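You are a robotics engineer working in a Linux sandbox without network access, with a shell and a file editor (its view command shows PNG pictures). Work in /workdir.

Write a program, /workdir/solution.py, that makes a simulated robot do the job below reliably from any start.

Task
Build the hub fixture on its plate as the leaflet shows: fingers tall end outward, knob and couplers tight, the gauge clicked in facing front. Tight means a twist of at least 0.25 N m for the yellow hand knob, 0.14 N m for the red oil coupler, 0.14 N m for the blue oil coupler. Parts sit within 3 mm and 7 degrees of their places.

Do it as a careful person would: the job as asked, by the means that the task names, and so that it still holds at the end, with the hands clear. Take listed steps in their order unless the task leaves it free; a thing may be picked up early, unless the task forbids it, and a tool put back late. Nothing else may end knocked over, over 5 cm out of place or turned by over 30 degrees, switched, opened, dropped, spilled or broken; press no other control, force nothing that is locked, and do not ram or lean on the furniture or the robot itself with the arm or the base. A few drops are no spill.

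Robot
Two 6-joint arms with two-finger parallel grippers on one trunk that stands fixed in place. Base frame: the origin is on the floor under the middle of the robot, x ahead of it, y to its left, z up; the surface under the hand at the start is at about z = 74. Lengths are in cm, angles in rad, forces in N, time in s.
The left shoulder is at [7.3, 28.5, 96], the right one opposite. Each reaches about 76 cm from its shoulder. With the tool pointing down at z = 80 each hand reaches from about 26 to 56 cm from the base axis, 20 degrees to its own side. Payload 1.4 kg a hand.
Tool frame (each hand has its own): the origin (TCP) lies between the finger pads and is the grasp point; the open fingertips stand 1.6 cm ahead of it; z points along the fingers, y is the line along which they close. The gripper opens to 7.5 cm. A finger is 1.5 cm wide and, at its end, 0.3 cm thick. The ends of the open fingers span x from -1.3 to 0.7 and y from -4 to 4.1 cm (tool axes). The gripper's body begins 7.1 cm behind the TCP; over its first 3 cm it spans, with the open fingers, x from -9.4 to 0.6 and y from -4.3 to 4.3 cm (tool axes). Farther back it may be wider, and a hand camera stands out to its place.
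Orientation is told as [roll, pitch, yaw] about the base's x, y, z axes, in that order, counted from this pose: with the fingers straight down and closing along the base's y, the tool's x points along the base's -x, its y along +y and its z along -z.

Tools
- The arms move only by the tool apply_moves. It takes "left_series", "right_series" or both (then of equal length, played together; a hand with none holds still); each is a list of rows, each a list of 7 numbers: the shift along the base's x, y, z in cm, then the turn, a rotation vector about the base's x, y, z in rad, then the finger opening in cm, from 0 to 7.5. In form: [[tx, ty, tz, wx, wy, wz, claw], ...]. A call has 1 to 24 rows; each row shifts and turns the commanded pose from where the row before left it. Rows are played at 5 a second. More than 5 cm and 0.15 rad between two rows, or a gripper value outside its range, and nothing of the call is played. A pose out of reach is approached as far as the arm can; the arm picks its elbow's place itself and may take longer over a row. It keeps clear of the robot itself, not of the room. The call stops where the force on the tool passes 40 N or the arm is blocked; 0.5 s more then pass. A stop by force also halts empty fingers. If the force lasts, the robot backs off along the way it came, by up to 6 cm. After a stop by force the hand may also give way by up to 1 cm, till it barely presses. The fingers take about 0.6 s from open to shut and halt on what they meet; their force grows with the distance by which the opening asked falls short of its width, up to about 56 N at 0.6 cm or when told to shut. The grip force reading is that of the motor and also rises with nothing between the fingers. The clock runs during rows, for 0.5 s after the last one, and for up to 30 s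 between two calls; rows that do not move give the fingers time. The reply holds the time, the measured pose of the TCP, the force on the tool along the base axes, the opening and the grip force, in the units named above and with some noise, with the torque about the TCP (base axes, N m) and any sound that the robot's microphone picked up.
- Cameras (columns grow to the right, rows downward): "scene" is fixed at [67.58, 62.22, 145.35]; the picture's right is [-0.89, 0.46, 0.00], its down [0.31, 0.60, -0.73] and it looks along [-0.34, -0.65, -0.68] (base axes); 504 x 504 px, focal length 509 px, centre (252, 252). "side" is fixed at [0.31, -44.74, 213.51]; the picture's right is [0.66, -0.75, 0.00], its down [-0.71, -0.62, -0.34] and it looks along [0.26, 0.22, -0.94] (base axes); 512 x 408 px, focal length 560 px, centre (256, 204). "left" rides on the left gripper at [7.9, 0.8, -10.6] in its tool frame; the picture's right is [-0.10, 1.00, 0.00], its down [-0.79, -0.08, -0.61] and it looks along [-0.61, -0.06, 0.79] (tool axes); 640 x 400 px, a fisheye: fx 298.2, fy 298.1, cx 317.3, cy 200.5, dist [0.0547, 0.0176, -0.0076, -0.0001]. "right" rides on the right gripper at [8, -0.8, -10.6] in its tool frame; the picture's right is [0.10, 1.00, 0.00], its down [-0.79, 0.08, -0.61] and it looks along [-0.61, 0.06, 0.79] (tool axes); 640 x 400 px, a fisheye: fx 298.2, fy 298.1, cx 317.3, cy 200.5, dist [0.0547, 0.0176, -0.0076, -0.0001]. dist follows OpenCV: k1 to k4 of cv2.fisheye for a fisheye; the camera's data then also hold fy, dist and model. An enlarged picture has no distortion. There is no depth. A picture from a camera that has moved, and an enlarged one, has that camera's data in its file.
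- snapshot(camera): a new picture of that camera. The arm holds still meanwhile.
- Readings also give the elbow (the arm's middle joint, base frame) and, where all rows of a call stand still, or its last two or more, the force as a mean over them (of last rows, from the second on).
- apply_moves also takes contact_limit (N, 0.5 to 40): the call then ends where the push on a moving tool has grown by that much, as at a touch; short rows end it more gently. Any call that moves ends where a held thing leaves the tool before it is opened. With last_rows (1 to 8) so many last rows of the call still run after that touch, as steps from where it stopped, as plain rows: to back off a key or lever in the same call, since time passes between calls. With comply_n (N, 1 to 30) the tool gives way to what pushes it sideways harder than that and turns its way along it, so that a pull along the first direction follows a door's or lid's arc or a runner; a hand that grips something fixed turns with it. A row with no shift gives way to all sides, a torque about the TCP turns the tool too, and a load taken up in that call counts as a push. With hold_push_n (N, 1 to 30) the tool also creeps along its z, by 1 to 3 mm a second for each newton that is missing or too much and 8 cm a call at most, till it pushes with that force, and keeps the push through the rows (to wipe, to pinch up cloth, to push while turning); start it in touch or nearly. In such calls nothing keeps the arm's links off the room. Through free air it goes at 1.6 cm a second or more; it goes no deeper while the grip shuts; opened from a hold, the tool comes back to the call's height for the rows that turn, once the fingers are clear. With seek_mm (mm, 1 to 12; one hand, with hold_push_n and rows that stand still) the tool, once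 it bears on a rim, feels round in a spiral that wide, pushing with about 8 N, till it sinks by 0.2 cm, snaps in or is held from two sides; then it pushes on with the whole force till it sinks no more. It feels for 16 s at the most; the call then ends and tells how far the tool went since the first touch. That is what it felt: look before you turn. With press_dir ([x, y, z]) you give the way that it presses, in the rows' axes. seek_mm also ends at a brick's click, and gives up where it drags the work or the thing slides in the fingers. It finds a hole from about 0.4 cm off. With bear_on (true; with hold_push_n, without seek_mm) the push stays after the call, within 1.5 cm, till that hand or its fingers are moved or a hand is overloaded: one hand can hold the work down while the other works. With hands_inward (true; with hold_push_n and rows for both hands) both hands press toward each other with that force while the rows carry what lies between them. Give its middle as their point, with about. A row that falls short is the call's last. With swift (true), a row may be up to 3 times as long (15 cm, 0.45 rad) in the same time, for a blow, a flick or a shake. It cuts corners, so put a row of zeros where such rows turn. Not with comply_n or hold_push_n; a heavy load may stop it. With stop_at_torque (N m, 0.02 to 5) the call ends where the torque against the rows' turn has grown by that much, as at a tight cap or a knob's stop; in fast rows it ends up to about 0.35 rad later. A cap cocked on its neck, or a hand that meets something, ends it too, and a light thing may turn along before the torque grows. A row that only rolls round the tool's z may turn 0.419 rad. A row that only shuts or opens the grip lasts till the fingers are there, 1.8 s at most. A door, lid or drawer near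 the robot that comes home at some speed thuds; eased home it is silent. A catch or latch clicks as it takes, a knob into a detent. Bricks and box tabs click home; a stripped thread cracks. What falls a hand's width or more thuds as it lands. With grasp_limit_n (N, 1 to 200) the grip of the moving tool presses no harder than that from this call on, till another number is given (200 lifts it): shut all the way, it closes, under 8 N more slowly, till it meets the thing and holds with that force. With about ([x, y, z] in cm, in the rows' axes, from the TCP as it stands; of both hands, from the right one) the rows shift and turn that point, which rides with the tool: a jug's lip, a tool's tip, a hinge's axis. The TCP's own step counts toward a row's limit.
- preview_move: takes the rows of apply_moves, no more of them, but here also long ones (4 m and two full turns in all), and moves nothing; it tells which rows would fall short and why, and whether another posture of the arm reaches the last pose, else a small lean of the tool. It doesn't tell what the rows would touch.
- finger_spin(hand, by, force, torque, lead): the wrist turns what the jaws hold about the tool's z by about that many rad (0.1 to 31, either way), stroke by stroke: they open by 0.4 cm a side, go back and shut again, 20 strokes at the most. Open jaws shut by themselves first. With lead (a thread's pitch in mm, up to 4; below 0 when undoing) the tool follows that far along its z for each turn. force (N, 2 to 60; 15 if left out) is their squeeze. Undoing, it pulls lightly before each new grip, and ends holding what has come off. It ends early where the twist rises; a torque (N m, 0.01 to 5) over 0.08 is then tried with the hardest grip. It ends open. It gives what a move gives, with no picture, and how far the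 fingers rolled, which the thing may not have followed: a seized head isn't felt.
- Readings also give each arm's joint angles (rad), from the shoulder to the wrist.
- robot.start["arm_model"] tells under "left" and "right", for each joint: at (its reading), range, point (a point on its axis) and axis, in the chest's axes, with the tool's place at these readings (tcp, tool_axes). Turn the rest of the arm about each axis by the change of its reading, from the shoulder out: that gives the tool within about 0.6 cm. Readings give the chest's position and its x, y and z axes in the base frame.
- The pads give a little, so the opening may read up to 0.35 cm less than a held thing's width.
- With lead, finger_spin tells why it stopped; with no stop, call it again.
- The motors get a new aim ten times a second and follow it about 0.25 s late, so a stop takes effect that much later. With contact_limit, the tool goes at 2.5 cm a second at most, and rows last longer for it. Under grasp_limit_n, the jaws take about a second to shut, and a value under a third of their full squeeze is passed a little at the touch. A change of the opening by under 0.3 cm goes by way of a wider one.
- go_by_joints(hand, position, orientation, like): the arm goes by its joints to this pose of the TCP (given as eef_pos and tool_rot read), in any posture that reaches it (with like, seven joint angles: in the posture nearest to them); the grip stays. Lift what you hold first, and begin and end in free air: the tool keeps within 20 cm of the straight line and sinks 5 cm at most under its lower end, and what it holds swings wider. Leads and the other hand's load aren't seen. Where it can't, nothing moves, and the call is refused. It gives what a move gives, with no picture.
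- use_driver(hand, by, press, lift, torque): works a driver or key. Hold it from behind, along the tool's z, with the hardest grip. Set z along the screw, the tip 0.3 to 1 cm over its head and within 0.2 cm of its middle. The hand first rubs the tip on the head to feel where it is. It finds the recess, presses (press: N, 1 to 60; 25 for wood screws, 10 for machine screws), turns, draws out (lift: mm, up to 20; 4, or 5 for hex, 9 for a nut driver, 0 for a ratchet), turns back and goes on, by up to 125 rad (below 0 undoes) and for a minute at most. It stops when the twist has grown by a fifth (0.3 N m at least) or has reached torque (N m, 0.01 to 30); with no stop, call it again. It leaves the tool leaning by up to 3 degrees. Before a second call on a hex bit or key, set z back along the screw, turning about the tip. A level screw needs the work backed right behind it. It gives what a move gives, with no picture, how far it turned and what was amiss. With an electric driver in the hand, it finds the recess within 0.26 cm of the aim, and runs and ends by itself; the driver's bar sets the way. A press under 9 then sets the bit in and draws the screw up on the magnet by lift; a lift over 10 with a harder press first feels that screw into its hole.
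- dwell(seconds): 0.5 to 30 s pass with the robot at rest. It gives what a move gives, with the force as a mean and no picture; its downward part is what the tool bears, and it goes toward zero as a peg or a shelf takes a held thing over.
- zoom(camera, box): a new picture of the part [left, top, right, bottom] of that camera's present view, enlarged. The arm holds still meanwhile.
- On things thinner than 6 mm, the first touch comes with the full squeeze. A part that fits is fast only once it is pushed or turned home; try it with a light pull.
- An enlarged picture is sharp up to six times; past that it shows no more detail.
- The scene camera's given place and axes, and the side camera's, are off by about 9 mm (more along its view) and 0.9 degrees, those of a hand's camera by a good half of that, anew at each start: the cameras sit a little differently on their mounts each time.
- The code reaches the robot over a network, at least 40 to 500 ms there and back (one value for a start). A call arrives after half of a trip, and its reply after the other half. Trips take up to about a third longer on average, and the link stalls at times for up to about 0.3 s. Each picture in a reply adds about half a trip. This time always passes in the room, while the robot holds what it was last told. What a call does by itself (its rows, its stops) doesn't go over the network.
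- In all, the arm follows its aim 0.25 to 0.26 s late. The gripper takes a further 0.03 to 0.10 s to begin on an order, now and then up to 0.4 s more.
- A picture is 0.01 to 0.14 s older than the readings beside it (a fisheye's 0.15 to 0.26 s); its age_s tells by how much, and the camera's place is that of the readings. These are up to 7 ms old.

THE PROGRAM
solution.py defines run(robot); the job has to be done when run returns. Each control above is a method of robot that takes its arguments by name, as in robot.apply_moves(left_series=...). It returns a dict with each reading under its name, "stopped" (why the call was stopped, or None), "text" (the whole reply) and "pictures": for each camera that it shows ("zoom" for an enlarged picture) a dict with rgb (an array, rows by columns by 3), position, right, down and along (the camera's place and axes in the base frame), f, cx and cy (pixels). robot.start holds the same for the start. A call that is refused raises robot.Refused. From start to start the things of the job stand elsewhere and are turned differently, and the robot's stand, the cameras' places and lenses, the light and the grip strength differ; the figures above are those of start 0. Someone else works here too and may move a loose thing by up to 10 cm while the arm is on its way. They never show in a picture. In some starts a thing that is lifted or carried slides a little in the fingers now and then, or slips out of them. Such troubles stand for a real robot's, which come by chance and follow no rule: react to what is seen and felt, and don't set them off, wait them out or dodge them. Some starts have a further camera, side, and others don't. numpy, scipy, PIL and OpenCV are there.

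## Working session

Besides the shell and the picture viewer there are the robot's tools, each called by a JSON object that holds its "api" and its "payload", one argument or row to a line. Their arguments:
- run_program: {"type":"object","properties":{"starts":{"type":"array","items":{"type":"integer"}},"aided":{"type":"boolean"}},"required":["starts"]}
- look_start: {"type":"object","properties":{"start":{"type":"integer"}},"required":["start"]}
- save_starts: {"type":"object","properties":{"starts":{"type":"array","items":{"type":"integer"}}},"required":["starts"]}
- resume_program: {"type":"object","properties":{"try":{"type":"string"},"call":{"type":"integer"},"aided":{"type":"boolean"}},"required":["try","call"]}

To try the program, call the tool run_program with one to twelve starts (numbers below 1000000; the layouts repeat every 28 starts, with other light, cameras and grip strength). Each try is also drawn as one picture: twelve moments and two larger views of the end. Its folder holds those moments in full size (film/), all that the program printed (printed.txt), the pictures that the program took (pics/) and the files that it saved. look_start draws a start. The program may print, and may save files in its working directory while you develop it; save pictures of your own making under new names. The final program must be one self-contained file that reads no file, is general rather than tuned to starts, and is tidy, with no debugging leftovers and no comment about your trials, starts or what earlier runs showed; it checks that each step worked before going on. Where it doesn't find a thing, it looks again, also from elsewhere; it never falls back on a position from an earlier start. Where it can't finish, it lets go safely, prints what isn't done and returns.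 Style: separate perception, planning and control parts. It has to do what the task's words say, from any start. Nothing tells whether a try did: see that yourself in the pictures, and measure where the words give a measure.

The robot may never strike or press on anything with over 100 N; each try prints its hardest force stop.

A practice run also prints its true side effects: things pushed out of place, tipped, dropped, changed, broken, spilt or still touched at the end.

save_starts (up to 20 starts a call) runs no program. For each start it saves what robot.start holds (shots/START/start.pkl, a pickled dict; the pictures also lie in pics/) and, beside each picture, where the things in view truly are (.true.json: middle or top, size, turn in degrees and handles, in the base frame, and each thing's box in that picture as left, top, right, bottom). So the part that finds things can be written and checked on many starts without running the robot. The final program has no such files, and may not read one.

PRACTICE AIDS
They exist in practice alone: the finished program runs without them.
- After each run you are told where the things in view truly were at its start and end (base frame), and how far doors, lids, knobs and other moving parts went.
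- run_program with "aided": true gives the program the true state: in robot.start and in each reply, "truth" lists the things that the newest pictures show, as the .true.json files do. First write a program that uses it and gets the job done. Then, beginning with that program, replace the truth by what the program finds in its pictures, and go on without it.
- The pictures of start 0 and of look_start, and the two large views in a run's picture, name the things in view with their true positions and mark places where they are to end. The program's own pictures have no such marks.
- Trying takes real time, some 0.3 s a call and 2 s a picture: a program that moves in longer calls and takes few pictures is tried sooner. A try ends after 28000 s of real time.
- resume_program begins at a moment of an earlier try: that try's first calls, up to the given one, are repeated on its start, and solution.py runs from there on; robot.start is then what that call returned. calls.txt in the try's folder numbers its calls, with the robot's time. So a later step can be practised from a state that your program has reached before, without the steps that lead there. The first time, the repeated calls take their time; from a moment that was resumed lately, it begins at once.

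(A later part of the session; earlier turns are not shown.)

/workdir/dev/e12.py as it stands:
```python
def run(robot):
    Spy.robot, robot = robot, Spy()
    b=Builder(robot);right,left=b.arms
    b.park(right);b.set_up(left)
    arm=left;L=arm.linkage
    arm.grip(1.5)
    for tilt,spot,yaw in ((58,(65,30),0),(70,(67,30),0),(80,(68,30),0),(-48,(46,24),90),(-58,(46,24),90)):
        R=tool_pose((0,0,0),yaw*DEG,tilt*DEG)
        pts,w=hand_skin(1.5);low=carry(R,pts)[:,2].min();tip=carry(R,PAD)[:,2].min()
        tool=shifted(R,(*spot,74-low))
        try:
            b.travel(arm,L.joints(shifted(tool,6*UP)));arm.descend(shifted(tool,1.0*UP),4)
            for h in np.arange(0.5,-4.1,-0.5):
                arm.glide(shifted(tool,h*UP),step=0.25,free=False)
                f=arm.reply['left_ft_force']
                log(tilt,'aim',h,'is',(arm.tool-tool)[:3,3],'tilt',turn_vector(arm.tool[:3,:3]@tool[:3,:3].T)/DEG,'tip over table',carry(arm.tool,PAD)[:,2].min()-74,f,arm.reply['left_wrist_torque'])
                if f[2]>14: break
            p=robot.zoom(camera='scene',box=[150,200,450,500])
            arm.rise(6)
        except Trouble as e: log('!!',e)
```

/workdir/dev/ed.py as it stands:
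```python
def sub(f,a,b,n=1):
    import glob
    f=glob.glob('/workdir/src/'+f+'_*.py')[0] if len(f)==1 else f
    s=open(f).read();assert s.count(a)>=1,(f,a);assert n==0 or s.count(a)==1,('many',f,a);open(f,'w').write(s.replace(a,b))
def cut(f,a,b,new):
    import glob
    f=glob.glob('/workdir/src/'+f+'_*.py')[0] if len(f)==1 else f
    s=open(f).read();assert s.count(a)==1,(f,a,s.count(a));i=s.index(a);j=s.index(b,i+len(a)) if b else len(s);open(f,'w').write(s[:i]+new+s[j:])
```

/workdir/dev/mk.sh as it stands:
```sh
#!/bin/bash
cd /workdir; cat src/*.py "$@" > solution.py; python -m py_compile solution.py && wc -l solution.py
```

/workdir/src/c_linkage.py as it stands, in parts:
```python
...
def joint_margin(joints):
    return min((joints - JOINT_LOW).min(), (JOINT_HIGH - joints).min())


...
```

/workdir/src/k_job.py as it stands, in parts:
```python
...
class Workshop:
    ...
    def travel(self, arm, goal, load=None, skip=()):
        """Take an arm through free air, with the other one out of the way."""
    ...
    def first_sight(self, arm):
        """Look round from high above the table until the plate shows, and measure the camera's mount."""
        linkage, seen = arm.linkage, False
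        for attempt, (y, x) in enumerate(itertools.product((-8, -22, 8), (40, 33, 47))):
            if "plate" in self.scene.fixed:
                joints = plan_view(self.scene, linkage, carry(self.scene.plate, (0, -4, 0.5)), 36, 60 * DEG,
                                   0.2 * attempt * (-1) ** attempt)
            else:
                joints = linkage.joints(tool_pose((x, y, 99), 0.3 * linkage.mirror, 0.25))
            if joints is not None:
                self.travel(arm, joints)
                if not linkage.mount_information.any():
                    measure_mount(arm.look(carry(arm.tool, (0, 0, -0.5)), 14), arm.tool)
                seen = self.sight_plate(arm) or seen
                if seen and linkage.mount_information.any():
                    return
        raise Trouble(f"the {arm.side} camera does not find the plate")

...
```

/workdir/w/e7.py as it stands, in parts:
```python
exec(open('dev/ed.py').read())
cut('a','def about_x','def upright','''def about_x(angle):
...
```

```bash
cd /workdir && cat src/l_handling.py src/n_run.py
```

```text
class Load:
    """A part in a hand: its pose in the tool frame as last seen, and as it was taken."""

    def __init__(self, part, hold, held):
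        self.part, self.kind, self.arm, self.planned = part, part.kind, hold.arm, hold.grip
        self.width, self.held, self.taken = part.kind.widths[hold.grip.across], held, held
        self.bias = np.zeros(3)

    @property
    def grip(self):
        return self.planned._replace(tool=inverse(self.held))

    @property
    def frame(self):
        return self.arm.tool @ self.held

    def tool_for(self, frame, height=0.0):
        return shifted(frame, height * UP) @ inverse(self.held)

    def height_over(self, frame):
        return self.frame[2, 3] - frame[2, 3]

    @property
    def gripped(self):
        return -0.45 < self.arm.gap - self.width < 0.2


class Handler(Workshop):
    """Taking parts up and putting them down."""

    def __init__(self, robot):
        super().__init__(robot)
        self.load, self.last_seen = None, None

    def forget(self, part):
        self.last_seen = part.middle
        self.scene.parts.remove(part)

    def refind(self, arm, part):
        """Look closely at a loose part and take over where it and its neighbours are now; one that is gone is forgotten."""
        scene, kind = self.scene, part.kind
        view = arm.look(part.middle, max(13, 2.8 * kind.radius))
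        match = rematch(view, scene, part)
        if match.score < 0.78:
            other = identify(view, scene, view.project(part.middle), [kind], [part])
            log("  other", match.score, other.score, lean_of(other.frame) / DEG if other.kind else 0)  #D
            alike = other.kind and other.frame[2, :3] @ part.frame[2, :3] > 0.95
            match = other if other.score > match.score + (0.02 if alike else 0.08) else match
        note(view, "refind", [(kind.shape, match.frame)], match.score, match.support)  #D
        if match.score < SURE - 0.06 and match.support < 0.6:
            self.forget(part)
            raise Trouble(f"the {kind.name} is not where it was")
        log("refind", kind.name, match.score, twist_of(inverse(part.frame) @ match.frame))  #D
        part.move(match.frame)
        for other in scene.parts:
            if (other is not part and not other.fitted and view.inside(view.project(other.middle), 20)
                    and np.linalg.norm(other.middle - part.middle) < 4 + kind.radius):
                match = rematch(view, scene, other)
                log("  neighbour", other.kind.name, match.score, match.kind and (match.frame - other.frame)[:3, 3])  #D
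                other.move(match.frame if match.score > SURE + 0.1 else other.frame)

    def take(self, hold):
        """Pick a part up. Gives False, with the hand still empty, if the part's place calls for a new plan."""
        arm, site = hold.arm, hold.site
        part, kind, squared = site.part, site.kind, inverse(site.frame) @ hold.frame
        arm.opening = hold.opening
        self.travel(arm, arm.linkage.joints(shifted(hold.frame @ hold.grip.tool, site.away)))
        self.refind(arm, part)
        tool = part.frame @ squared @ hold.grip.tool
        shift, swing = np.linalg.norm(twist_of(inverse(site.frame) @ part.frame).reshape(2, 3), axis=1)
        if (shift > 1.0 or swing > 0.15 or joint_margin(arm.linkage.joints(tool)) < 0.02
                or site.room(arm.linkage, tool, hold.opening) < -site.leeway - 0.05):
            return False
        self.reach_round(arm, part, tool)
        arm.grip(0, kind.force)
        log("gripped", kind.name, arm.gap, arm.reply[arm.side + "_finger_force"])  #D
        held = inverse(arm.tool) @ part.frame @ squared
        held[1, 3] = inverse(hold.grip.tool)[1, 3]
        load = Load(part, hold, held)
        if not load.gripped:
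            arm.grip(hold.opening, kind.force)
            part.blocked.append(tool)
            raise Trouble(f"the {kind.name} is not between the pads")
        self.load, arm.point, arm.lift = load, carry(held, kind.middle), kind.weight
        arm.glide(shifted(arm.tool, 1.5 * UP), shifted(arm.tool, site.away), step=1.5)
        self.sight_load()
        return True

    @staticmethod
    def reach_round(arm, part, tool):
        """Lower the open fingers round a part."""
        clear = max(1.0, part.high[2] + 0.5 - carry(tool, PAD)[:, 2].min())
        arm.glide(shifted(tool, clear * UP))
        for high in (clear, 1.0, 1.0):
            arm.descend(tool, high, step=0.6)
            miss = np.abs(carry(inverse(tool), carry(arm.tool, TIP)) - TIP).max()
            log("  at grasp", carry(inverse(tool), carry(arm.tool, TIP)) - TIP, turn_vector(arm.tool[:3, :3] @ tool[:3, :3].T) / DEG)  #D
            if miss > 0.6 or miss < 0.2:
                break
        if miss > 0.35:
            part.blocked.append(tool)
            raise Trouble(f"the fingers do not get round the {part.kind.name}")

    def sight_load(self, view=None):
        """See how the load sits in the hand."""
        load = self.load
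        view = view or load.arm.look(carry(load.frame, load.kind.middle), max(8, 2.8 * load.kind.radius))
        tool = view.linkage.tool(view.joints)
        fit = fit_held(view, load.kind, load.taken, self.scene.screens(view, carry(tool, TIP), [load.part]))
        note(view, "held", [(load.kind.shape, fit.frame)], fit.support, fit.count)  #D
        log("held", fit.support, fit.count, (fit.frame - tool @ load.taken)[:3, 3], turn_vector((inverse(tool) @ fit.frame)[:3, :3] @ load.taken[:3, :3].T) / DEG, load.arm.gap)  #D
        in_sight = fit.count >= 25
        if in_sight and fit.support > 0.45:
            load.held = inverse(tool) @ fit.frame
            if np.linalg.norm((load.held - load.taken)[:3, 3]) > 0.15:
                load.taken = load.held
        load.part.move(tool @ load.held)
        if not load.gripped or in_sight and fit.support < 0.3:
            raise Trouble(f"the {load.kind.name} is not in the hand as it should be")

    def bring(self, frame, height):
        """Carry the load to this height above a pose."""
        load, linkage = self.load, self.load.arm.linkage
        if (min(joint_margin(linkage.joints(load.tool_for(frame, rise))) for rise in (0, height)) < 0
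                or posture_room(self.scene, linkage, linkage.joints(load.tool_for(frame)), load.width,
                                skip=[load.part], enough=0) < -0.3):
            raise Trouble(f"the {load.kind.name} cannot be put there as it is held")
        self.travel(load.arm, linkage.joints(load.tool_for(frame, height + 1.2)),
                    carry(load.held, load.kind.skin), [load.part])
        load.arm.descend(load.tool_for(frame, height), 1.2)
        load.part.move(load.frame)

    def release(self, opening, rise):
        """Stop pushing, let go and rise clear."""
        load, arm = self.load, self.load.arm
        arm.lift = 0.0
        arm.follow([arm.joints], free=False)
        load.part.move(load.frame)
        arm.grip(opening, load.kind.force)
        self.load = None
        arm.rise(rise)

    def set_down(self, hold):
        """Let the load settle on the table from this pose."""
        load, frame = self.load, hold.frame
        self.bring(frame, 1.5)
        self.sight_load()
        load.arm.descend(load.tool_for(frame), 1.5, -0.5, free=False)
        log("set down", (load.frame - frame)[:3, 3], load.arm.reply[load.arm.side + "_ft_force"])  #D
        self.release(hold.opening, HOVER)
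        load.part.move(load.kind.settled(load.part.frame, TABLE_Z))

    def put_aside(self):
        """Put the load on a free spot of the table, as upright as can be."""
        load, best = self.load, None
        for site in landings(self.scene, load.part, load.arm, load.grip.across):
            best = site.hold(load.arm, load.grip, best.cost if best else np.inf) or best
        if not best:
            raise Trouble(f"there is no place to put the {load.kind.name} down")
        self.set_down(best)

    def abandon(self):
        """Give up a load that is gone or hangs in an unknown way: let go of what is left low over the table."""
        load, arm = self.load, self.load.arm
        self.load, arm.lift = None, 0.0
        load.part.move(load.frame)
        self.forget(load.part)
        if arm.gap > 0.4:
            for spot in handy_spots(self.scene, load.part, [arm], arm.tool[:3, 3], 1):
                heading = math.atan2(*(spot - arm.linkage.shoulder)[1::-1])
                low = pad_on(spot + 0.6 * load.kind.height * UP, heading, 15 * DEG)
                self.last_seen = spot
                self.travel(arm, arm.linkage.joints(shifted(low, HOVER * UP)))
                arm.glide(low, step=1.0, free=False)
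        arm.grip(min(OPEN, load.width + 1.0))

    def recover(self):
        """After trouble: get the hand clear, put down what it still holds, and look for what has gone astray."""
        load = self.load
        if load:
            try:
                load.arm.lift = load.kind.weight
                load.arm.grip(0, load.kind.force)
                if load.gripped:
                    load.arm.rise(self.clearance(load))
                    self.sight_load()
                    self.put_aside()
            except Trouble as trouble:
                log("!! while putting aside:", trouble)  #D
            if self.load:
                self.abandon()
        if self.busy:
            self.busy.rise(max(2.0, TABLE_Z + 14 - self.busy.tool[2, 3]))
        near, self.last_seen = self.last_seen, None
        if near is not None:
            self.search(near)

    def clearance(self, load):
        """How far the load must rise to come free of the fixture."""
        return max(2.5, self.scene.spitted(load.frame))


class Builder(Fitter):
    """Goes through the leaflet's steps in their order."""

    def plan(self, kind):
        """The next move for a part of this kind, and the seat that it is meant for."""
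        for leeway, seat in itertools.product((0.03, 0.3), self.scene.open_seats(kind)):
            target = Site(self.scene, kind, seat, seat=True, leeway=min(leeway, 0.15))
            move = plan_move(self.arms, self.scene.loose(kind), target, leeway)
            if move.take:
                return move, target
        for part in self.scene.loose(kind):
            self.forget(part)
        raise Hopeless(f"no way is found to bring a {kind.name} to its place")

    def advance(self, kind):
        """Bring one part of this kind to its seat, or to a spot from where that can be done."""
        if not self.scene.loose(kind):
            self.search()
            if not self.scene.loose(kind):
                raise Hopeless(f"no {kind.name} is to be found")
        move, target = self.plan(kind)
        arm, part = move.take.arm, move.take.site.part
        log("== plan", kind.name, move.cost, arm.side, move.take.opening, "tilt", math.acos(min(1, -(move.leave.frame @ move.leave.grip.tool)[2, 2])) / DEG, move.take.grip.cost, "up", (move.leave.frame - move.leave.site.frame)[2, 3], "roll", lean_of(move.leave.frame) / DEG, "direct" if move.leave.site is target else "relay", part.frame[:3, 3], lean_of(part.frame) / DEG)  #D
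        try:
            if not self.take(move.take):
                return
            leave = move.leave
            if np.linalg.norm((self.load.grip.tool - leave.grip.tool)[:3], axis=0).max() > 0.3:
                leave.site.skip.append(part)
                leave = leave.site.hold(arm, self.load.grip) or leave
                log("  new leave", leave.cost, leave is move.leave)  #D
            if leave.site is not target:
                return self.set_down(leave)
            (self.screw_in if kind in TIGHT else self.insert)(leave)
            part.move(target.frame)
            self.check(arm, part)
        except Trouble:
            part.failed.append(move.take.grip.tool)
            raise

    def step(self, kind):
        """Fit all parts of a kind, getting over troubles as long as there is hope."""
        troubled, hope = False, 3
        for _ in range(14 + 4 * COUNTS[kind]):
            try:
                if troubled:
                    self.recover()
                troubled = False
                if not self.scene.open_seats(kind) or not hope:
                    break
                checkpoint(self)  #D
                self.advance(kind)
            except Trouble as trouble:
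                print(f"{kind.name}: {trouble}")
                log("!!", trouble)  #D
                troubled, hope = True, hope - isinstance(trouble, Hopeless)
        if self.scene.open_seats(kind):
            raise Trouble(f"giving up on the {kind.name}")

    def build(self):
        self.survey()
        for kind in SEATS:
            self.step(kind)

    def withdraw(self):
        """Leave nothing in the hands and take both arms away from the work."""
        if self.load:
            self.last_seen = None
            self.recover()
        for arm in sorted(self.arms, key=lambda arm: arm is not self.busy):
            self.park(arm)

    def undone(self):
        if "plate" not in self.scene.fixed:
            return [kind.name for kind in SEATS]
        return [f"{len(self.scene.open_seats(kind))} x {kind.name}" for kind in SEATS if self.scene.open_seats(kind)]


def run(robot):
    Spy.robot, robot = robot, Spy()  #D
    builder = Builder(robot)
    for stage in (builder.build, builder.withdraw):
        try:
            stage()
        except (Trouble, robot.Refused) as trouble:
            print(trouble)
    undone = builder.undone()
    print("not done: " + ", ".join(undone) if undone else "the fixture is built")
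```

```bash
cd /workdir && cat src/m_screwing.py src/e_scene.py dev/hooks.py
```

```text
class Wrench:
    """Turns a part in the hand about its upright axis, stroke by stroke."""

    STEP = 7.5 * DEG

    def __init__(self, scene, load, seat):
        self.load, self.arm, self.seat, self.tool = load, load.arm, seat, load.tool_for(seat)
        self.opening, self.needed = min(OPEN, load.width + 1.7), TIGHT[load.kind]
        self.height, self.angle, self.idle = load.height_over(seat), 0.0, [0.06]
        back, forth = (self._reach(scene, sign) for sign in (1, -1))
        steps = min(20, back + forth)
        steps -= steps % 6 if load.kind.period and steps >= 6 else 0
        self.last = -self.STEP * round(steps * forth / max(1, back + forth))
        self.first = self.last + self.STEP * steps
        log("span", self.first / DEG, self.last / DEG)  #D

    def _joints(self, angle, height):
        return self.arm.linkage.joints(shifted(turned(self.tool, about_z(angle), self.seat[:3, 3]), height * UP))

    def _reach(self, scene, sign):
        """For how many steps the open hand can swing this way."""
        for steps, height in itertools.product(range(1, 21), (self.height, -0.2)):
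            joints = self._joints(sign * steps * self.STEP, height)
            if joint_margin(joints) < 0.06 or posture_room(scene, self.arm.linkage, joints, self.opening,
                                                           skip=[self.load.part], enough=0.1) < 0:
                return steps - 1
        return 20

    def swing(self, angle, push=0.0, free=False, **options):
        angles = np.linspace(self.angle, angle, 1 + max(1, round(abs(angle - self.angle) / self.STEP)))[1:]
        try:
            self.arm.follow([self._joints(each, self.height - push) for each in angles], free=free, **options)
        finally:
            self.angle = yaw_of(self.arm.tool @ inverse(self.tool))

    def catch(self):
        """Start the thread and try it with a light pull; gives whether it holds."""
        self.swing(min(self.first, self.last + 75 * DEG), 0.6)
        self.swing(self.last, 0.7)
        self.height = min(self.height, self.load.height_over(self.seat))
        self.swing(self.last, -1.4)
        risen = self.load.height_over(self.seat) - self.height
        log("catch", self.height, risen, self.arm.reply[self.arm.side + "_ft_force"])  #D
        self.swing(self.last if risen < 0.65 else 0.0, 0 if risen < 0.65 else -1.4)
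        return risen < 0.65

    def regrip(self):
        self.arm.lift = 0.0
        self.arm.grip(self.opening)
        self.swing(self.first, free=True)
        self.arm.grip(0)
        if not self.load.gripped:
            raise Trouble(f"the pads do not find the {self.load.kind.name}")

    @property
    def twist(self):
        """The torque that the part bears, less what the joints' friction adds to the reading."""
        return self.arm.torque - np.median(self.idle)

    def stroke(self):
        """Turn as far as the hand can; gives whether the part has begun to resist."""
        start, resists = self.angle, False
        try:
            self.swing(self.last, 0.3, stop_at_torque=self.needed + 0.1)
            resists = self.twist > self.needed
            self.idle += [] if resists else [self.arm.torque]
        except Stopped:
            resists = True
        self.height = max(0.0, self.height - PITCH * (start - self.angle) / FULL)
        log("stroke", self.angle / DEG, self.height, (self.load.frame - self.seat)[:3, 3], self.arm.torque, self.arm.gap)  #D
        return resists

    def tighten(self):
        """Go on in small steps until the twist is well over what is needed or the pads slip; gives the twist."""
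        twists = []
        if self.angle < self.last + 20 * DEG:
            self.regrip()
        for aim in np.arange(self.angle - 4 * DEG, self.last, -4 * DEG)[:10]:
            self.swing(aim)
            twists.append(self.twist)
            if len(twists) > 1 and min(twists[-2:]) > 1.4 * self.needed + 0.08:
                break
            if len(twists) > 3 and max(twists[-2:]) < 0.6 * self.needed:
                break
        log("tighten", np.array(twists), np.median(self.idle))  #D
        return max(map(min, twists, twists[1:]), default=0.0)

    def run_home(self):
        """Screw the part down and tighten it; gives the twist that it has borne."""
        for _ in range(math.ceil(FULL * (self.height / PITCH + 4) / max(self.first - self.last, self.STEP))):
            self.regrip()
            twist = self.tighten() if self.stroke() else 0.0
            if twist > 1.25 * self.needed + 0.04:
                return twist
        raise Trouble(f"the {self.load.kind.name} does not come tight")


class Fitter(Handler):
    """Putting parts into their seats and seeing that they sit."""

    def sight_fixture(self, view, point):
        """The small motion that takes the fixture, near a point, to where this picture shows it."""
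        frame = pose(point)
        shape, others = self.scene.assembly(frame)
        fit = fit_shape(view, shape, frame, [0.2, 0.2, 0.15, 0.004, 0.004, 0.005], reaches_for(view, point, 0.6), others)
        note(view, "base", [(shape, fit.frame)], fit.support, fit.count, others=others)  #D
        log("base", fit.support, fit.count, twist_of(inverse(frame) @ fit.frame))  #D
        return fit.frame @ inverse(frame) if fit.support > 0.4 else np.eye(4)

    def line_up(self, hold):
        """Bring the load over its seat; gives the seat as the camera sees it from there."""
        load, rim = self.load, RIMS[self.load.kind][0]
        load.bias = np.zeros(3)
        self.bring(hold.frame, rim + 1.3)
        view = load.arm.look(carry(hold.frame, (0, 0, rim + 1.0)), max(13, 3.5 * load.kind.radius))
        self.sight_load(view)
        seat = pose(hold.site.frame[:3, 3], hold.frame[:3, :3])
        return self.sight_fixture(view, carry(seat, (0, 0, rim))) @ seat

    def stir(self, seat, height, radius, spin):
        """Rub the load round on what it rests on, aiming at this height above the seat."""
        load, shares = self.load, np.linspace(0, 1, 17)[1:]
        frames = [seat @ upright(size * radius * math.cos(angle), size * radius * math.sin(angle), 0,
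                                 size * spin * math.sin(1.5 * angle))
                  for size, angle in zip(np.minimum(1, 1.3 * np.sin(math.pi * shares)), 2 * FULL * shares)]
        load.arm.follow([load.arm.linkage.joints(load.tool_for(frame, height)) for frame in frames], free=False)

    def enter(self, seat, rim, attempts, depth=0.42):
        """Come down on a rim this high above the seat, farther out with each attempt; gives whether the load passes."""
        load, arm = self.load, self.load.arm
        if load.height_over(seat) > rim + 2:
            arm.glide(load.tool_for(seat, rim + 0.7), step=0.8, free=False)
        for attempt in attempts:
            angle, radius = 2.4 * attempt, 0.07 * math.sqrt(max(0, attempt - 1))
            aim = np.array([radius * math.cos(angle), radius * math.sin(angle), 0])
            arm.descend(load.tool_for(shifted(seat, aim + load.bias)), rim + 0.7, rim - 0.8, free=False)
            miss = (load.frame - seat)[:3, 3]
            log("  dab", rim, aim[:2], miss - rim * UP, twist_of(inverse(seat) @ load.frame)[3:] / DEG, arm.reply[arm.side + "_ft_force"])  #D
            if miss[2] > rim + 0.6:
                return False
            if miss[2] > rim - depth:
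                load.bias -= 0.6 * (miss - aim) * (1, 1, 0)
                self.stir(shifted(seat, aim + load.bias), rim - 0.8, 0.25, 2.5 * DEG * (load.kind.period > 1))
                log("  stir", rim, aim[:2], (load.frame - seat)[:3, 3] - rim * UP, twist_of(inverse(seat) @ load.frame)[3:] / DEG, arm.reply[arm.side + "_ft_force"])  #D
            if load.height_over(seat) < rim - depth:
                return True
        return False

    def bottom_out(self, seat):
        """Push the load down lightly, wiggling it if it sticks; gives whether it has reached the seat."""
        load = self.load
        load.arm.glide(load.tool_for(seat, -0.7), step=0.4, free=False)
        for depth in (1.0, 1.6):
            if load.height_over(seat) > 0.3:
                self.stir(seat, -depth, 0.2, 1.5 * DEG)
        log("after", twist_of(inverse(seat) @ load.frame), load.arm.reply[load.arm.side + "_ft_force"])  #D
        return load.height_over(seat) < 0.45

    def click_in(self, seat):
        """Press the load home until it is heard to latch, and try it with a light pull."""
        load, arm = self.load, self.load.arm
        for push in (7, 14, 22):
            arm.lift = -push
            arm.glide(load.tool_for(seat), free=False)
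            if arm.sounds:
                break
        home = load.height_over(seat)
        for arm.lift in (0.0, load.kind.weight + 4):
            arm.glide(load.tool_for(seat), free=False)
        log("click", push, arm.sounds, home, load.height_over(seat), arm.reply[arm.side + "_ft_force"])  #D
        arm.lift = load.kind.weight
        return load.height_over(seat) < home + 0.03 * push + 0.5

    def insert(self, hold):
        """Lower the load into its seat and let go of it."""
        load = self.load
        for round_ in range(3):
            seat, load.arm.sounds = self.line_up(hold), 0
            if (all(self.enter(seat, rim, range(4 * round_, 4 * round_ + 4)) for rim in RIMS[load.kind])
                    and self.bottom_out(seat) and (load.kind is not GAUGE or self.click_in(seat))):
                return self.release(hold.opening, hold.site.rise)
            load.arm.rise(self.clearance(load))
        raise Trouble(f"the {load.kind.name} does not go in")

    def screw_in(self, hold):
        """Start the load on its thread, screw it down and tighten it."""
        load, arm = self.load, self.load.arm
        for round_ in range(4):
            seat = self.line_up(hold)
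            for attempt in range(3 * round_, 3 * round_ + 3):
                self.enter(seat, RIMS[load.kind][0], [attempt], 0.26)
                arm.glide(load.tool_for(seat), step=0.4, free=False)
                wrench = Wrench(self.scene, load, seat)
                if wrench.catch():
                    self.load = None
                    load.part.move(hold.site.frame)
                    print(f"{load.kind.name} tightened to {wrench.run_home():.2f} N m")
                    arm.grip(wrench.opening)
                    return arm.rise(hold.site.rise)
            arm.rise(self.clearance(load))
        raise Trouble(f"the thread of the {load.kind.name} does not catch")

    def seen_at(self, arm, part):
        """How a part that should be in its seat appears from where the arm stands: its support and its offset."""
        kind, others = part.kind, self.scene.outlines([part, self.scene.fixed["beam"]])
        view = arm.look(part.middle, max(12, 3 * kind.radius))
        seat = self.sight_fixture(view, part.middle) @ part.frame
        spin = 0.3 if kind is KNOB else 0.02
        fit = fit_shape(view, kind.shape, seat, level_stiffness(seat, 0.04, 0.3, 0.02, spin),
                        reaches_for(view, part.middle, 0.6), others)
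        note(view, "seated", [(kind.shape, fit.frame)], fit.support, fit.count, others=others)  #D
        log("seated", kind.name, fit.support, fit.count, twist_of(inverse(seat) @ fit.frame))  #D
        return fit.support * (fit.count > 20), inverse(seat) @ fit.frame

    def check(self, arm, part):
        """Make sure that a part sits in its seat, from other sides too if in doubt; else it is loose or lost again."""
        scene, kind, best = self.scene, part.kind, (0.0, None)
        fast = kind in TIGHT or kind is GAUGE
        for swing in (None, 0, 60 * DEG, -60 * DEG):
            if swing is not None:
                joints = plan_view(scene, arm.linkage, carry(part.frame, (0, 0, kind.height)), 20, 55 * DEG, swing,
                                   skip=[part, scene.fixed["plate"]])
                if joints is None:
                    continue
                self.travel(arm, joints)
            support, offset = self.seen_at(arm, part)
            if support > 0.5 and np.linalg.norm(offset[:3, 3]) < 0.28 + 0.1 * fast and lean_of(offset) < 4 * DEG:
                part.fitted = True
                return
            best = max(best, (support, offset), key=lambda entry: entry[0])
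        if fast:
            part.fitted = True
            return print(f"the {kind.name} holds, but the pictures do not show it fully home")
        if best[0] > 0.55:
            part.move(part.frame @ best[1])
        else:
            self.forget(part)
        raise Trouble(f"the {kind.name} does not sit in its place")


# =============================================================================
# The scene as far as it is known
# =============================================================================

class Thing:
    """A shape at its place in the room.

    A part also has a kind, the grips that have failed on it, and the tool poses that did not get round it.
    """

    def __init__(self, shape, frame, kind=None):
        self.shape, self.kind, self.fitted, self.failed, self.blocked = shape, kind, False, [], []
        self.move(frame)

    def distrust(self, grip, tool):
        """What it costs to try again something like that which has failed."""
        return (0.8 * sum(np.abs(failed - grip.tool).max() < 0.3 for failed in self.failed)
                + 1.0 * sum(abs(blocked[:3, 1] @ tool[:3, 1]) > 0.85 and np.linalg.norm((blocked - tool)[:3, 3]) < 4
                            for blocked in self.blocked))

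    def move(self, frame):
        corners = carry(frame, self.shape.corners)
        self.frame, self.back, self.low, self.high = frame, inverse(frame), corners.min(axis=0), corners.max(axis=0)

    @property
    def middle(self):
        return (self.low + self.high) / 2


class Scene:
    def __init__(self):
        self.fixed, self.parts = {"beam": Thing(BEAM, np.eye(4))}, []

    @property
    def plate(self):
        return self.fixed["plate"].frame

    def set_plate(self, frame):
        """Put the plate at this pose, and the things around it where they belong on the bench."""
        self.fixed["plate"] = Thing(PLATE, frame)
        for name, (shape, x, y) in BENCH_PLAN.items():
            self.fixed[name] = Thing(shape, frame @ pose((x, y, -PLATE_THICKNESS)))

    def things(self, skip=()):
        return [thing for thing in [*self.fixed.values(), *self.parts] if thing not in skip]

    def assembly(self, frame):
        """The plate and the fitted parts as one shape in this frame, and the things that do not belong to it."""
        shape, members = Shape(1.0), [self.fixed["plate"]] + [part for part in self.parts if part.fitted]
        for member in members:
            shape.add(member.shape, inverse(frame) @ member.frame)
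        return shape, self.outlines(members + [self.fixed["beam"]])

    def open_seats(self, kind):
        taken = [part.frame[:3, 3] for part in self.parts if part.kind is kind and part.fitted]
        return [seat for seat in self.plate @ SEATS[kind]
                if all(np.linalg.norm(seat[:3, 3] - place) > 1 for place in taken)]

    def level_at(self, view, pixel):
        """The height of the flat surface on which a part rests that shows at this pixel."""
        others = [part for part in self.parts if part.kind is not BODY or not part.fitted]
        others += [self.fixed["beam"], self.fixed["leaflet"]]
        for level in TABLE_Z + np.array([PLATE_THICKNESS + MANIFOLD_HEIGHT, PLATE_THICKNESS + DISC_HEIGHT, RACK_HEIGHT, 1.5]):
            below = view.on_level(pixel, level + 0.7) - 0.8 * UP
            if self.room(below[None], np.zeros(1), others) < 0:
                return level
        return TABLE_Z

    def spitted(self, frame):
        """How far a part in this pose must rise to come well off the stud; zero if it is not on it."""
        x, y, z = carry(inverse(self.plate), frame[:3, 3])
        return STUD_HEIGHT + 1.5 - z if math.hypot(x, y) < 1.5 else 0.0

    def rack_seat(self, name):
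        return self.fixed["rack"].frame @ pose((0, RACK_SEATS[name], RACK_HEIGHT))

    def loose(self, kind):
        return [part for part in self.parts if part.kind is kind and not part.fitted]

    def room(self, points, wanted, skip=(), enough=2.0):
        """The least distance from the points to anything, less what each wants; at most enough."""
        columns, things = np.ascontiguousarray(points.T), self.things(skip)
        low, high = (columns - wanted).min(axis=1), (columns + wanted).max(axis=1)
        room = min(enough, low[2] - TABLE_Z)
        lows, highs = np.array([thing.low for thing in things]), np.array([thing.high for thing in things])
        for thing in itertools.compress(things, np.maximum(lows - high, low - highs).max(axis=1) < room):
            near = outside_box(columns, thing.low, thing.high) < wanted + room
            if near.any():
                room = thing.shape.room(thing.back[:3, :3] @ columns[:, near] + thing.back[:3, 3:], wanted[near], room)
        return room

    def outlines(self, skip=()):
        return [(thing.shape, thing.frame) for thing in self.things(skip)]

    def on_table(self, points, margin):
        local = carry(inverse(self.plate), points)[..., :2]
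        return ((local > TABLE_SPAN[0] + margin) & (local < TABLE_SPAN[1] - margin)).all(axis=-1)

    def screens(self, view, point, skip=(), width=3.0):
        """The things that may stand between a camera and what lies within width of a point."""
        eye = view.frame[:3, 3]
        line = np.linspace(point, eye, 25)
        return [(thing.shape, thing.frame) for thing in self.things([*skip, self.fixed["beam"]])
                if np.maximum(thing.low - line, line - thing.high).max(axis=1).min() < width]

    def has_place_for(self, kind, frame):
        core = carry(frame, kind.balance + 0.6 * (kind.skin - kind.balance))
        return self.room(core, np.zeros(len(core))) > 0

    def admit(self, part):
        """Take in a part unless something else is in its place."""
        if self.has_place_for(part.kind, part.frame):
            self.parts.append(part)

    def hidden(self, eye, points, skip=(), margin=0.1):
        hidden = np.zeros(len(points), bool)
        for thing in self.things(skip):
            hidden |= thing.shape.hides(carry(thing.back, eye), carry(thing.back, points), margin)
        return hidden


import pickle,time,os
np.set_printoptions(precision=3,suppress=True,linewidth=200)
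_notes=[0]
def note(view,tag,items,*info,others=()):
    im=cv2.resize(view.rgb[...,::-1],None,fx=1,fy=1);im=cv2.LUT(im,(255*(np.arange(256)/255)**0.8).astype(np.uint8))
    for k,(shape,frame) in enumerate(items):
        if frame is None: continue
        _,px,_,_=seen_edges(view,shape,inverse(view.frame)@frame,others)
        for p in px: cv2.circle(im,(int(round(p[0]*16)),int(round(p[1]*16))),13,[(0,255,0),(0,0,255),(255,0,255),(0,255,255)][k%4],-1,cv2.LINE_AA,4)
    cv2.putText(im,f'{_notes[0]} c{Spy.calls} {tag} '+' '.join(f'{x:.2f}' if isinstance(x,float) else str(x) for x in info),(4,18),0,0.6,(0,255,255),2)
    os.makedirs('n',exist_ok=True);cv2.imwrite(f'n/{_notes[0]:03d}_{tag.replace(" ","_")}.jpg',im);raw=dict(jpg=cv2.imencode('.jpg',view.rgb,[cv2.IMWRITE_JPEG_QUALITY,96,cv2.IMWRITE_JPEG_SAMPLING_FACTOR,cv2.IMWRITE_JPEG_SAMPLING_FACTOR_444])[1],call=Spy.calls,frames=[f for _,f in items],side=view.linkage and view.linkage.mirror,errors=view.linkage and view.linkage.errors,**{k:getattr(view,k) for k in 'height width focal centre distortion given frame joints gap table_hues'.split()});pickle.dump(raw,open(f'n/{_notes[0]:03d}.pkl','wb'));_notes[0]+=1
def log(*a):
    with open('log.txt','a') as f: print(f'[{Spy.calls}]',*[f'{x:.2f}' if isinstance(x,float) else x for x in a],file=f)
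class Spy:
    calls=0;robot=None
    def __getattr__(self,name):
        if name.startswith('__'): raise AttributeError(name)
        f=getattr(Spy.robot,name)
        if not callable(f) or name=='Refused': return f
        def call(**k):
            r=f(**k);Spy.calls+=1
            if r.get('stopped'): log('  stopped:',name,r['stopped'])
            if r.get('heard'): log('  heard:',r['heard'])
            return r
        return call
_named={k:v for k,v in globals().items() if isinstance(v,(Shape,Kind))}
_named.update({k+'.shape':v.shape for k,v in list(_named.items()) if isinstance(v,Kind)})
_ids={id(v):k for k,v in _named.items()}
class _P(pickle.Pickler):
    def persistent_id(self,o):
        if isinstance(o,View): o.forget()
        if isinstance(o,Spy): return 'spy'
        if isinstance(o,type) and o.__name__ in globals() and globals()[o.__name__] is o: return 'class:'+o.__name__
        return _ids.get(id(o))
class _U(pickle.Unpickler):
    def persistent_load(self,k): return Spy() if k=='spy' else globals()[k[6:]] if k.startswith('class:') else _named[k]
def checkpoint(state,tag=''):
    with open(f'state_{Spy.calls}.pkl','wb') as f: _P(f).dump((Spy.calls,state))
    log('checkpoint',tag,'cpu',time.process_time(),'MB',__import__('resource').getrusage(0).ru_maxrss//1024,time.strftime('%H:%M:%S'))
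def restore(path):
    Spy.calls,state=_U(open(path,'rb')).load();return state
```

```bash
cd /workdir && python - <<'E'
exec(open('dev/ed.py').read())
sub('k',"""            if joints is not None:
                self.travel(arm, joints)
                if not linkage.mount_information""","""            if joints is not None and joint_margin(joints) > 0:
                self.travel(arm, joints)
                if not linkage.mount_information""")
E
sed -i 's/b.park(right);b.set_up(left)/b.park(left);b.set_up(right);b.set_up(left)/' dev/e12.py && dev/mk.sh dev/hooks.py dev/e12.py
```

```text
2467 solution.py
```

{"api": "run_program", "payload": {
  "starts": [26]
}}

```text
start 26: the program ran to its end; ended at 214 s after 106 calls; force stops 0; side effects: none; picture: runs/040_start26/film.png
truly, at the start (base frame, cm): steel dowel middle [44.9, -44.8, 75.4], turned -103.0 degrees; brass stop pin middle [39.1, -35.0, 75.8], turned -177.0 degrees; steel dowel middle [32.5, -34.1, 75.4], turned 17.0 degrees; brass stop pin middle [56.3, -43.7, 75.8], turned 20.0 degrees; grey fixture body middle [57.4, -4.4, 75.6], turned 51.0 degrees; rest finger middle [59.3, -39.8, 75.7], turned 35.0 degrees; rest finger middle [44.7, -49.8, 75.7], turned -36.0 degrees; rest finger middle [50.8, -46.3, 75.7], turned 30.0 degrees; rest finger middle [42.6, -57.6, 75.7], turned 13.0 degrees; rest finger middle [64.9, -38.5, 75.7], turned 21.0 degrees; rest finger middle [59.7, -49.8, 75.7], turned 9.0 degrees; rest finger middle [65.6, -45.5, 75.7], turned -8.0 degrees; rest finger middle [48.1, -61.3, 75.7], turned -12.0 degrees; red spring middle [31.8, -26.5, 75.1], turned 160.0 degrees; slotted collet middle [41.1, -18.3, 75.7], turned 119.0 degrees;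 black spreader cone middle [42.3, -6.2, 75.2], turned 105.0 degrees
truly, at the end (base frame, cm): steel dowel middle [44.9, -44.8, 75.4], turned -103.0 degrees; brass stop pin middle [39.1, -35.0, 75.8], turned -177.0 degrees; steel dowel middle [32.5, -34.1, 75.4], turned 17.0 degrees; brass stop pin middle [56.3, -43.7, 75.8], turned 20.0 degrees; grey fixture body middle [57.4, -4.4, 75.6], turned 51.0 degrees; rest finger middle [59.3, -39.8, 75.7], turned 35.0 degrees; rest finger middle [44.7, -49.8, 75.7], turned -36.0 degrees; rest finger middle [50.8, -46.3, 75.7], turned 30.0 degrees; rest finger middle [42.6, -57.6, 75.7], turned 13.0 degrees; rest finger middle [64.9, -38.5, 75.7], turned 21.0 degrees; rest finger middle [59.7, -49.8, 75.7], turned 9.0 degrees; rest finger middle [65.6, -45.5, 75.7], turned -8.0 degrees; rest finger middle [48.1, -61.3, 75.7], turned -12.0 degrees; red spring middle [31.8, -26.5, 75.1], turned 160.0 degrees; slotted collet middle [41.1, -18.3, 75.7], turned 119.0 degrees; black spreader cone middle [42.3, -6.2, 75.2], turned 105.0 degrees
```

```bash
cd /workdir && grep -v "plate" runs/040_start26/log.txt | cut -c1-220; ls runs/040_start26/pics | tail
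```

```text
[47] 58 aim 0.50 is [-0.049 -0.036  0.469] tilt [-0.259  0.168 -0.295] tip over table 2.54 [-3.1, -0.3, 0.7] [-0.01, 0.01, 0.01]
[48] 58 aim 0.00 is [0.148 0.213 0.197] tilt [-0.172 -0.226  0.03 ] tip over table 2.28 [-3.0, -0.2, 1.0] [-0.01, -0.05, -0.02]
[49] 58 aim -0.50 is [ 0.237 -0.073 -0.126] tilt [-0.243 -0.515 -0.115] tip over table 1.96 [-1.9, 0.4, 1.3] [0.0, 0.05, -0.04]
[50] 58 aim -1.00 is [ 0.285 -0.092 -0.509] tilt [-0.242 -0.511 -0.114] tip over table 1.58 [-1.4, 0.9, 1.0] [-0.01, 0.05, 0.02]
[51] 58 aim -1.50 is [ 0.302 -0.061 -1.041] tilt [-0.235 -0.622 -0.115] tip over table 1.05 [-1.1, -0.4, 1.8] [-0.01, 0.01, 0.0]
[52] 58 aim -2.00 is [ 0.282 -0.061 -1.162] tilt [-0.243 -0.507 -0.115] tip over table 0.93 [-3.5, 1.0, 4.8] [-0.01, 0.72, -0.05]
[53] 58 aim -2.50 is [ 0.392 -0.101 -1.163] tilt [-0.266 -0.622 -0.222] tip over table 0.93 [-4.2, 0.7, 6.8] [-0.01, 1.03, -0.06]
[54] 58 aim -3.00 is [ 0.481 -0.14  -1.144] tilt [-0.282 -0.795 -0.04 ] tip over table 0.95 [-5.8, 0.6, 10.6] [-0.04, 1.62, -0.12]
[55] 58 aim -3.50 is [ 0.511 -0.119 -1.185] tilt [-0.135 -0.727  0.034] tip over table 0.91 [-7.9, -0.3, 12.5] [-0.05, 1.73, 0.03]
[56] 58 aim -4.00 is [ 0.511 -0.109 -1.245] tilt [-0.173 -0.614 -0.015] tip over table 0.85 [-9.4, 0.8, 15.9] [0.01, 2.58, -0.05]
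[61] 70 aim 0.50 is [-0.016  0.031  0.591] tilt [-0.128 -0.088  0.126] tip over table 5.74 [-2.1, 0.7, 0.1] [-0.05, 0.04, -0.01]
[62] 70 aim 0.00 is [0.082 0.031 0.248] tilt [-0.15  -0.26   0.017] tip over table 5.40 [-1.8, -0.7, 0.5] [-0.02, 0.0, -0.02]
[63] 70 aim -0.50 is [ 0.09   0.003 -0.315] tilt [-0.108 -0.078  0.066] tip over table 4.83 [-2.1, -0.1, 1.6] [-0.01, 0.05, 0.02]
[64] 70 aim -1.00 is [ 0.068  0.034 -0.737] tilt [-0.108 -0.076  0.065] tip over table 4.41 [-2.1, 0.9, 1.6] [-0.01, 0.03, -0.06]
[65] 70 aim -1.50 is [ 0.168  0.004 -0.799] tilt [-0.097 -0.188  0.065] tip over table 4.35 [-4.1, 1.1, 5.0] [0.0, 0.69, -0.06]
[66] 70 aim -2.00 is [ 0.388 -0.006 -0.731] tilt [-0.127 -0.477  0.017] tip over table 4.43 [-5.9, 0.3, 7.3] [0.01, 1.14, -0.06]
[67] 70 aim -2.50 is [ 0.467  0.005 -0.762] tilt [-0.095 -0.588  0.071] tip over table 4.40 [-7.6, 0.8, 10.5] [0.02, 1.94, -0.08]
[68] 70 aim -3.00 is [ 0.587 -0.005 -0.693] tilt [-0.048 -0.87   0.067] tip over table 4.48 [-9.3, 0.4, 12.2] [-0.04, 2.2, 0.04]
[69] 70 aim -3.50 is [ 0.597 -0.005 -0.794] tilt [-0.065 -0.698  0.067] tip over table 4.37 [-10.8, 0.1, 17.3] [0.03, 2.97, -0.13]
[74] 80 aim 0.50 is [0.014 0.038 0.681] tilt [ 0.142 -0.059  0.178] tip over table 8.22 [-1.7, -0.1, 2.6] [-0.01, 0.05, 0.01]
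[75] 80 aim 0.00 is [ 0.033 -0.131  0.177] tilt [ 0.003 -0.079 -0.212] tip over table 7.72 [-1.6, 0.1, 1.8] [0.03, 0.1, 0.02]
[76] 80 aim -0.50 is [ 0.05  -0.1   -0.396] tilt [ 0.003 -0.074 -0.212] tip over table 7.14 [-2.4, 0.4, 1.6] [0.01, 0.12, 0.01]
[77] 80 aim -1.00 is [ 0.19  -0.139 -0.257] tilt [-0.008 -0.6   -0.204] tip over table 7.30 [-2.4, 1.1, 3.0] [0.02, 0.03, 0.01]
[78] 80 aim -1.50 is [ 0.449 -0.19   0.011] tilt [-0.037 -1.833 -0.299] tip over table 7.60 [-2.5, 1.2, 3.3] [0.02, 0.29, -0.08]
[79] 80 aim -2.00 is [ 0.627 -0.259  0.148] tilt [-0.158 -2.628 -0.334] tip over table 7.76 [-5.8, 1.2, 7.7] [0.05, 1.26, -0.04]
[80] 80 aim -2.50 is [ 0.837 -0.241  0.367] tilt [-0.287 -3.617 -0.483] tip over table 8.01 [-5.8, 0.3, 8.5] [0.06, 1.52, -0.04]
[81] 80 aim -3.00 is [ 0.977 -0.331  0.425] tilt [-0.281 -3.912 -0.709] tip over table 8.08 [-7.7, 0.9, 10.5] [0.05, 1.63, 0.06]
[82] 80 aim -3.50 is [ 1.126 -0.361  0.513] tilt [-0.314 -4.467 -0.814] tip over table 8.18 [-7.1, 0.0, 13.3] [0.05, 2.29, -0.04]
[83] 80 aim -4.00 is [ 1.345 -0.342  0.66 ] tilt [-0.367 -5.347 -1.028] tip over table 8.36 [-9.7, -0.4, 15.2] [0.03, 2.49, 0.06]
[89] -48 aim 0.50 is [ 0.132 -0.031  1.023] tilt [-0.067  0.012 -0.073] tip over table 1.91 [-3.1, -0.7, 6.2] [0.35, 0.09, 0.06]
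[90] -48 aim 0.00 is [ 0.202 -0.011  0.982] tilt [0.044 0.095 0.014] tip over table 1.87 [-2.8, 0.3, 6.7] [0.65, 0.07, 0.09]
[91] -48 aim -0.50 is [ 0.321 -0.012  0.982] tilt [-0.217  0.702  0.25 ] tip over table 1.87 [-4.8, -0.7, 9.1] [0.96, -0.13, 0.36]
[92] -48 aim -1.00 is [ 0.311 -0.022  1.022] tilt [-0.676  0.675  0.362] tip over table 1.90 [-5.3, 0.8, 11.5] [1.26, -0.05, 0.3]
[93] -48 aim -1.50 is [ 0.341 -0.013  1.061] tilt [-1.139  0.726  0.332] tip over table 1.91 [-4.1, 1.4, 14.2] [1.54, -0.08, 0.42]
[98] -58 aim 0.50 is [ 0.093 -0.076  0.89 ] tilt [-0.203  0.463  0.336] tip over table 3.21 [-2.4, -0.1, 3.4] [0.25, 0.04, 0.0]
[99] -58 aim 0.00 is [ 0.093 -0.066  0.879] tilt [-0.197  0.373  0.138] tip over table 3.20 [-2.0, -0.8, 4.7] [0.44, 0.11, 0.05]
[100] -58 aim -0.50 is [ 0.133 -0.056  0.839] tilt [-0.201  0.434  0.27 ] tip over table 3.16 [-3.3, -0.3, 6.3] [0.65, 0.05, 0.09]
[101] -58 aim -1.00 is [ 0.213 -0.017  0.878] tilt [-0.628  0.771  0.259] tip over table 3.18 [-5.6, 0.3, 8.9] [0.92, 0.02, 0.37]
[102] -58 aim -1.50 is [0.253 0.053 0.936] tilt [-1.263  0.784  0.273] tip over table 3.21 [-6.0, 0.6, 10.7] [1.03, -0.03, 0.3]
[103] -58 aim -2.00 is [0.384 0.092 1.026] tilt [-1.99  1.16  0.68] tip over table 3.27 [-7.3, -0.4, 12.7] [1.3, -0.01, 0.53]
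[104] -58 aim -2.50 is [0.454 0.121 1.065] tilt [-2.258  0.931  0.791] tip over table 3.29 [-7.0, 2.5, 14.7] [1.45, -0.06, 0.57]
072_zoom.json
072_zoom.png
089_zoom.json
089_zoom.png
107_zoom.json
107_zoom.png
119_zoom.json
119_zoom.png
132_zoom.json
132_zoom.png
```

```bash
cd /workdir && python -c "
import cv2,numpy as np
ims=[cv2.imread(f'runs/040_start26/pics/{n}_zoom.png') for n in ('072','089','119','132')]
print([i.shape for i in ims])
ims=[cv2.resize(i,(640,640)) for i in ims]
cv2.imwrite('w/a.png',np.vstack([np.hstack(ims[:2]),np.hstack(ims[2:])]))"
```

```text
[(504, 504, 3), (504, 504, 3), (504, 504, 3), (504, 504, 3)]
```

View /workdir/w/a.png

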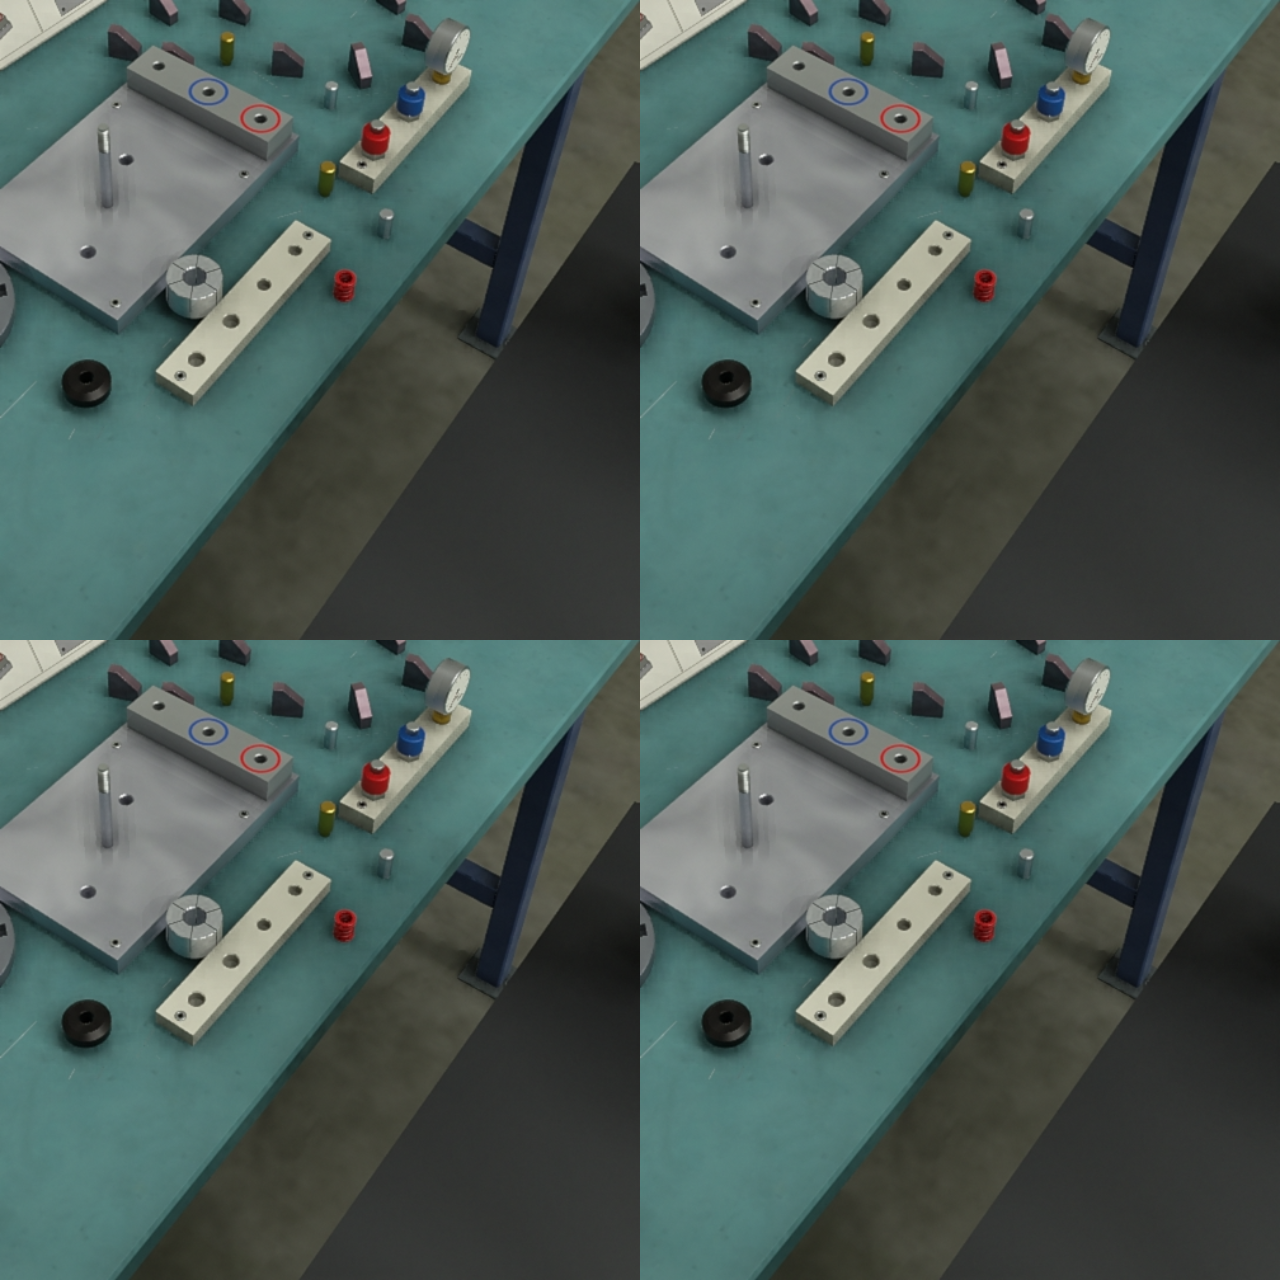

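```bash
cd /workdir && ls runs/040_start26/film; cat runs/040_start26/calls.txt | awk 'NR%10==0' | cut -c1-100
```

```text
00_0s.png
01_20s.png
02_34s.png
03_51s.png
04_71s.png
05_84s.png
06_102s.png
07_116s.png
08_139s.png
09_170s.png
10_190s.png
11_214s.png
10 16.3 s snapshot
20 34.1 s snapshot
30 53.4 s apply_moves
40 65.5 s apply_moves
50 84.4 s apply_moves
60 107.0 s apply_moves
70 126.5 s zoom
80 148.4 s apply_moves
90 177.7 s apply_moves
100 198.6 s apply_moves
```

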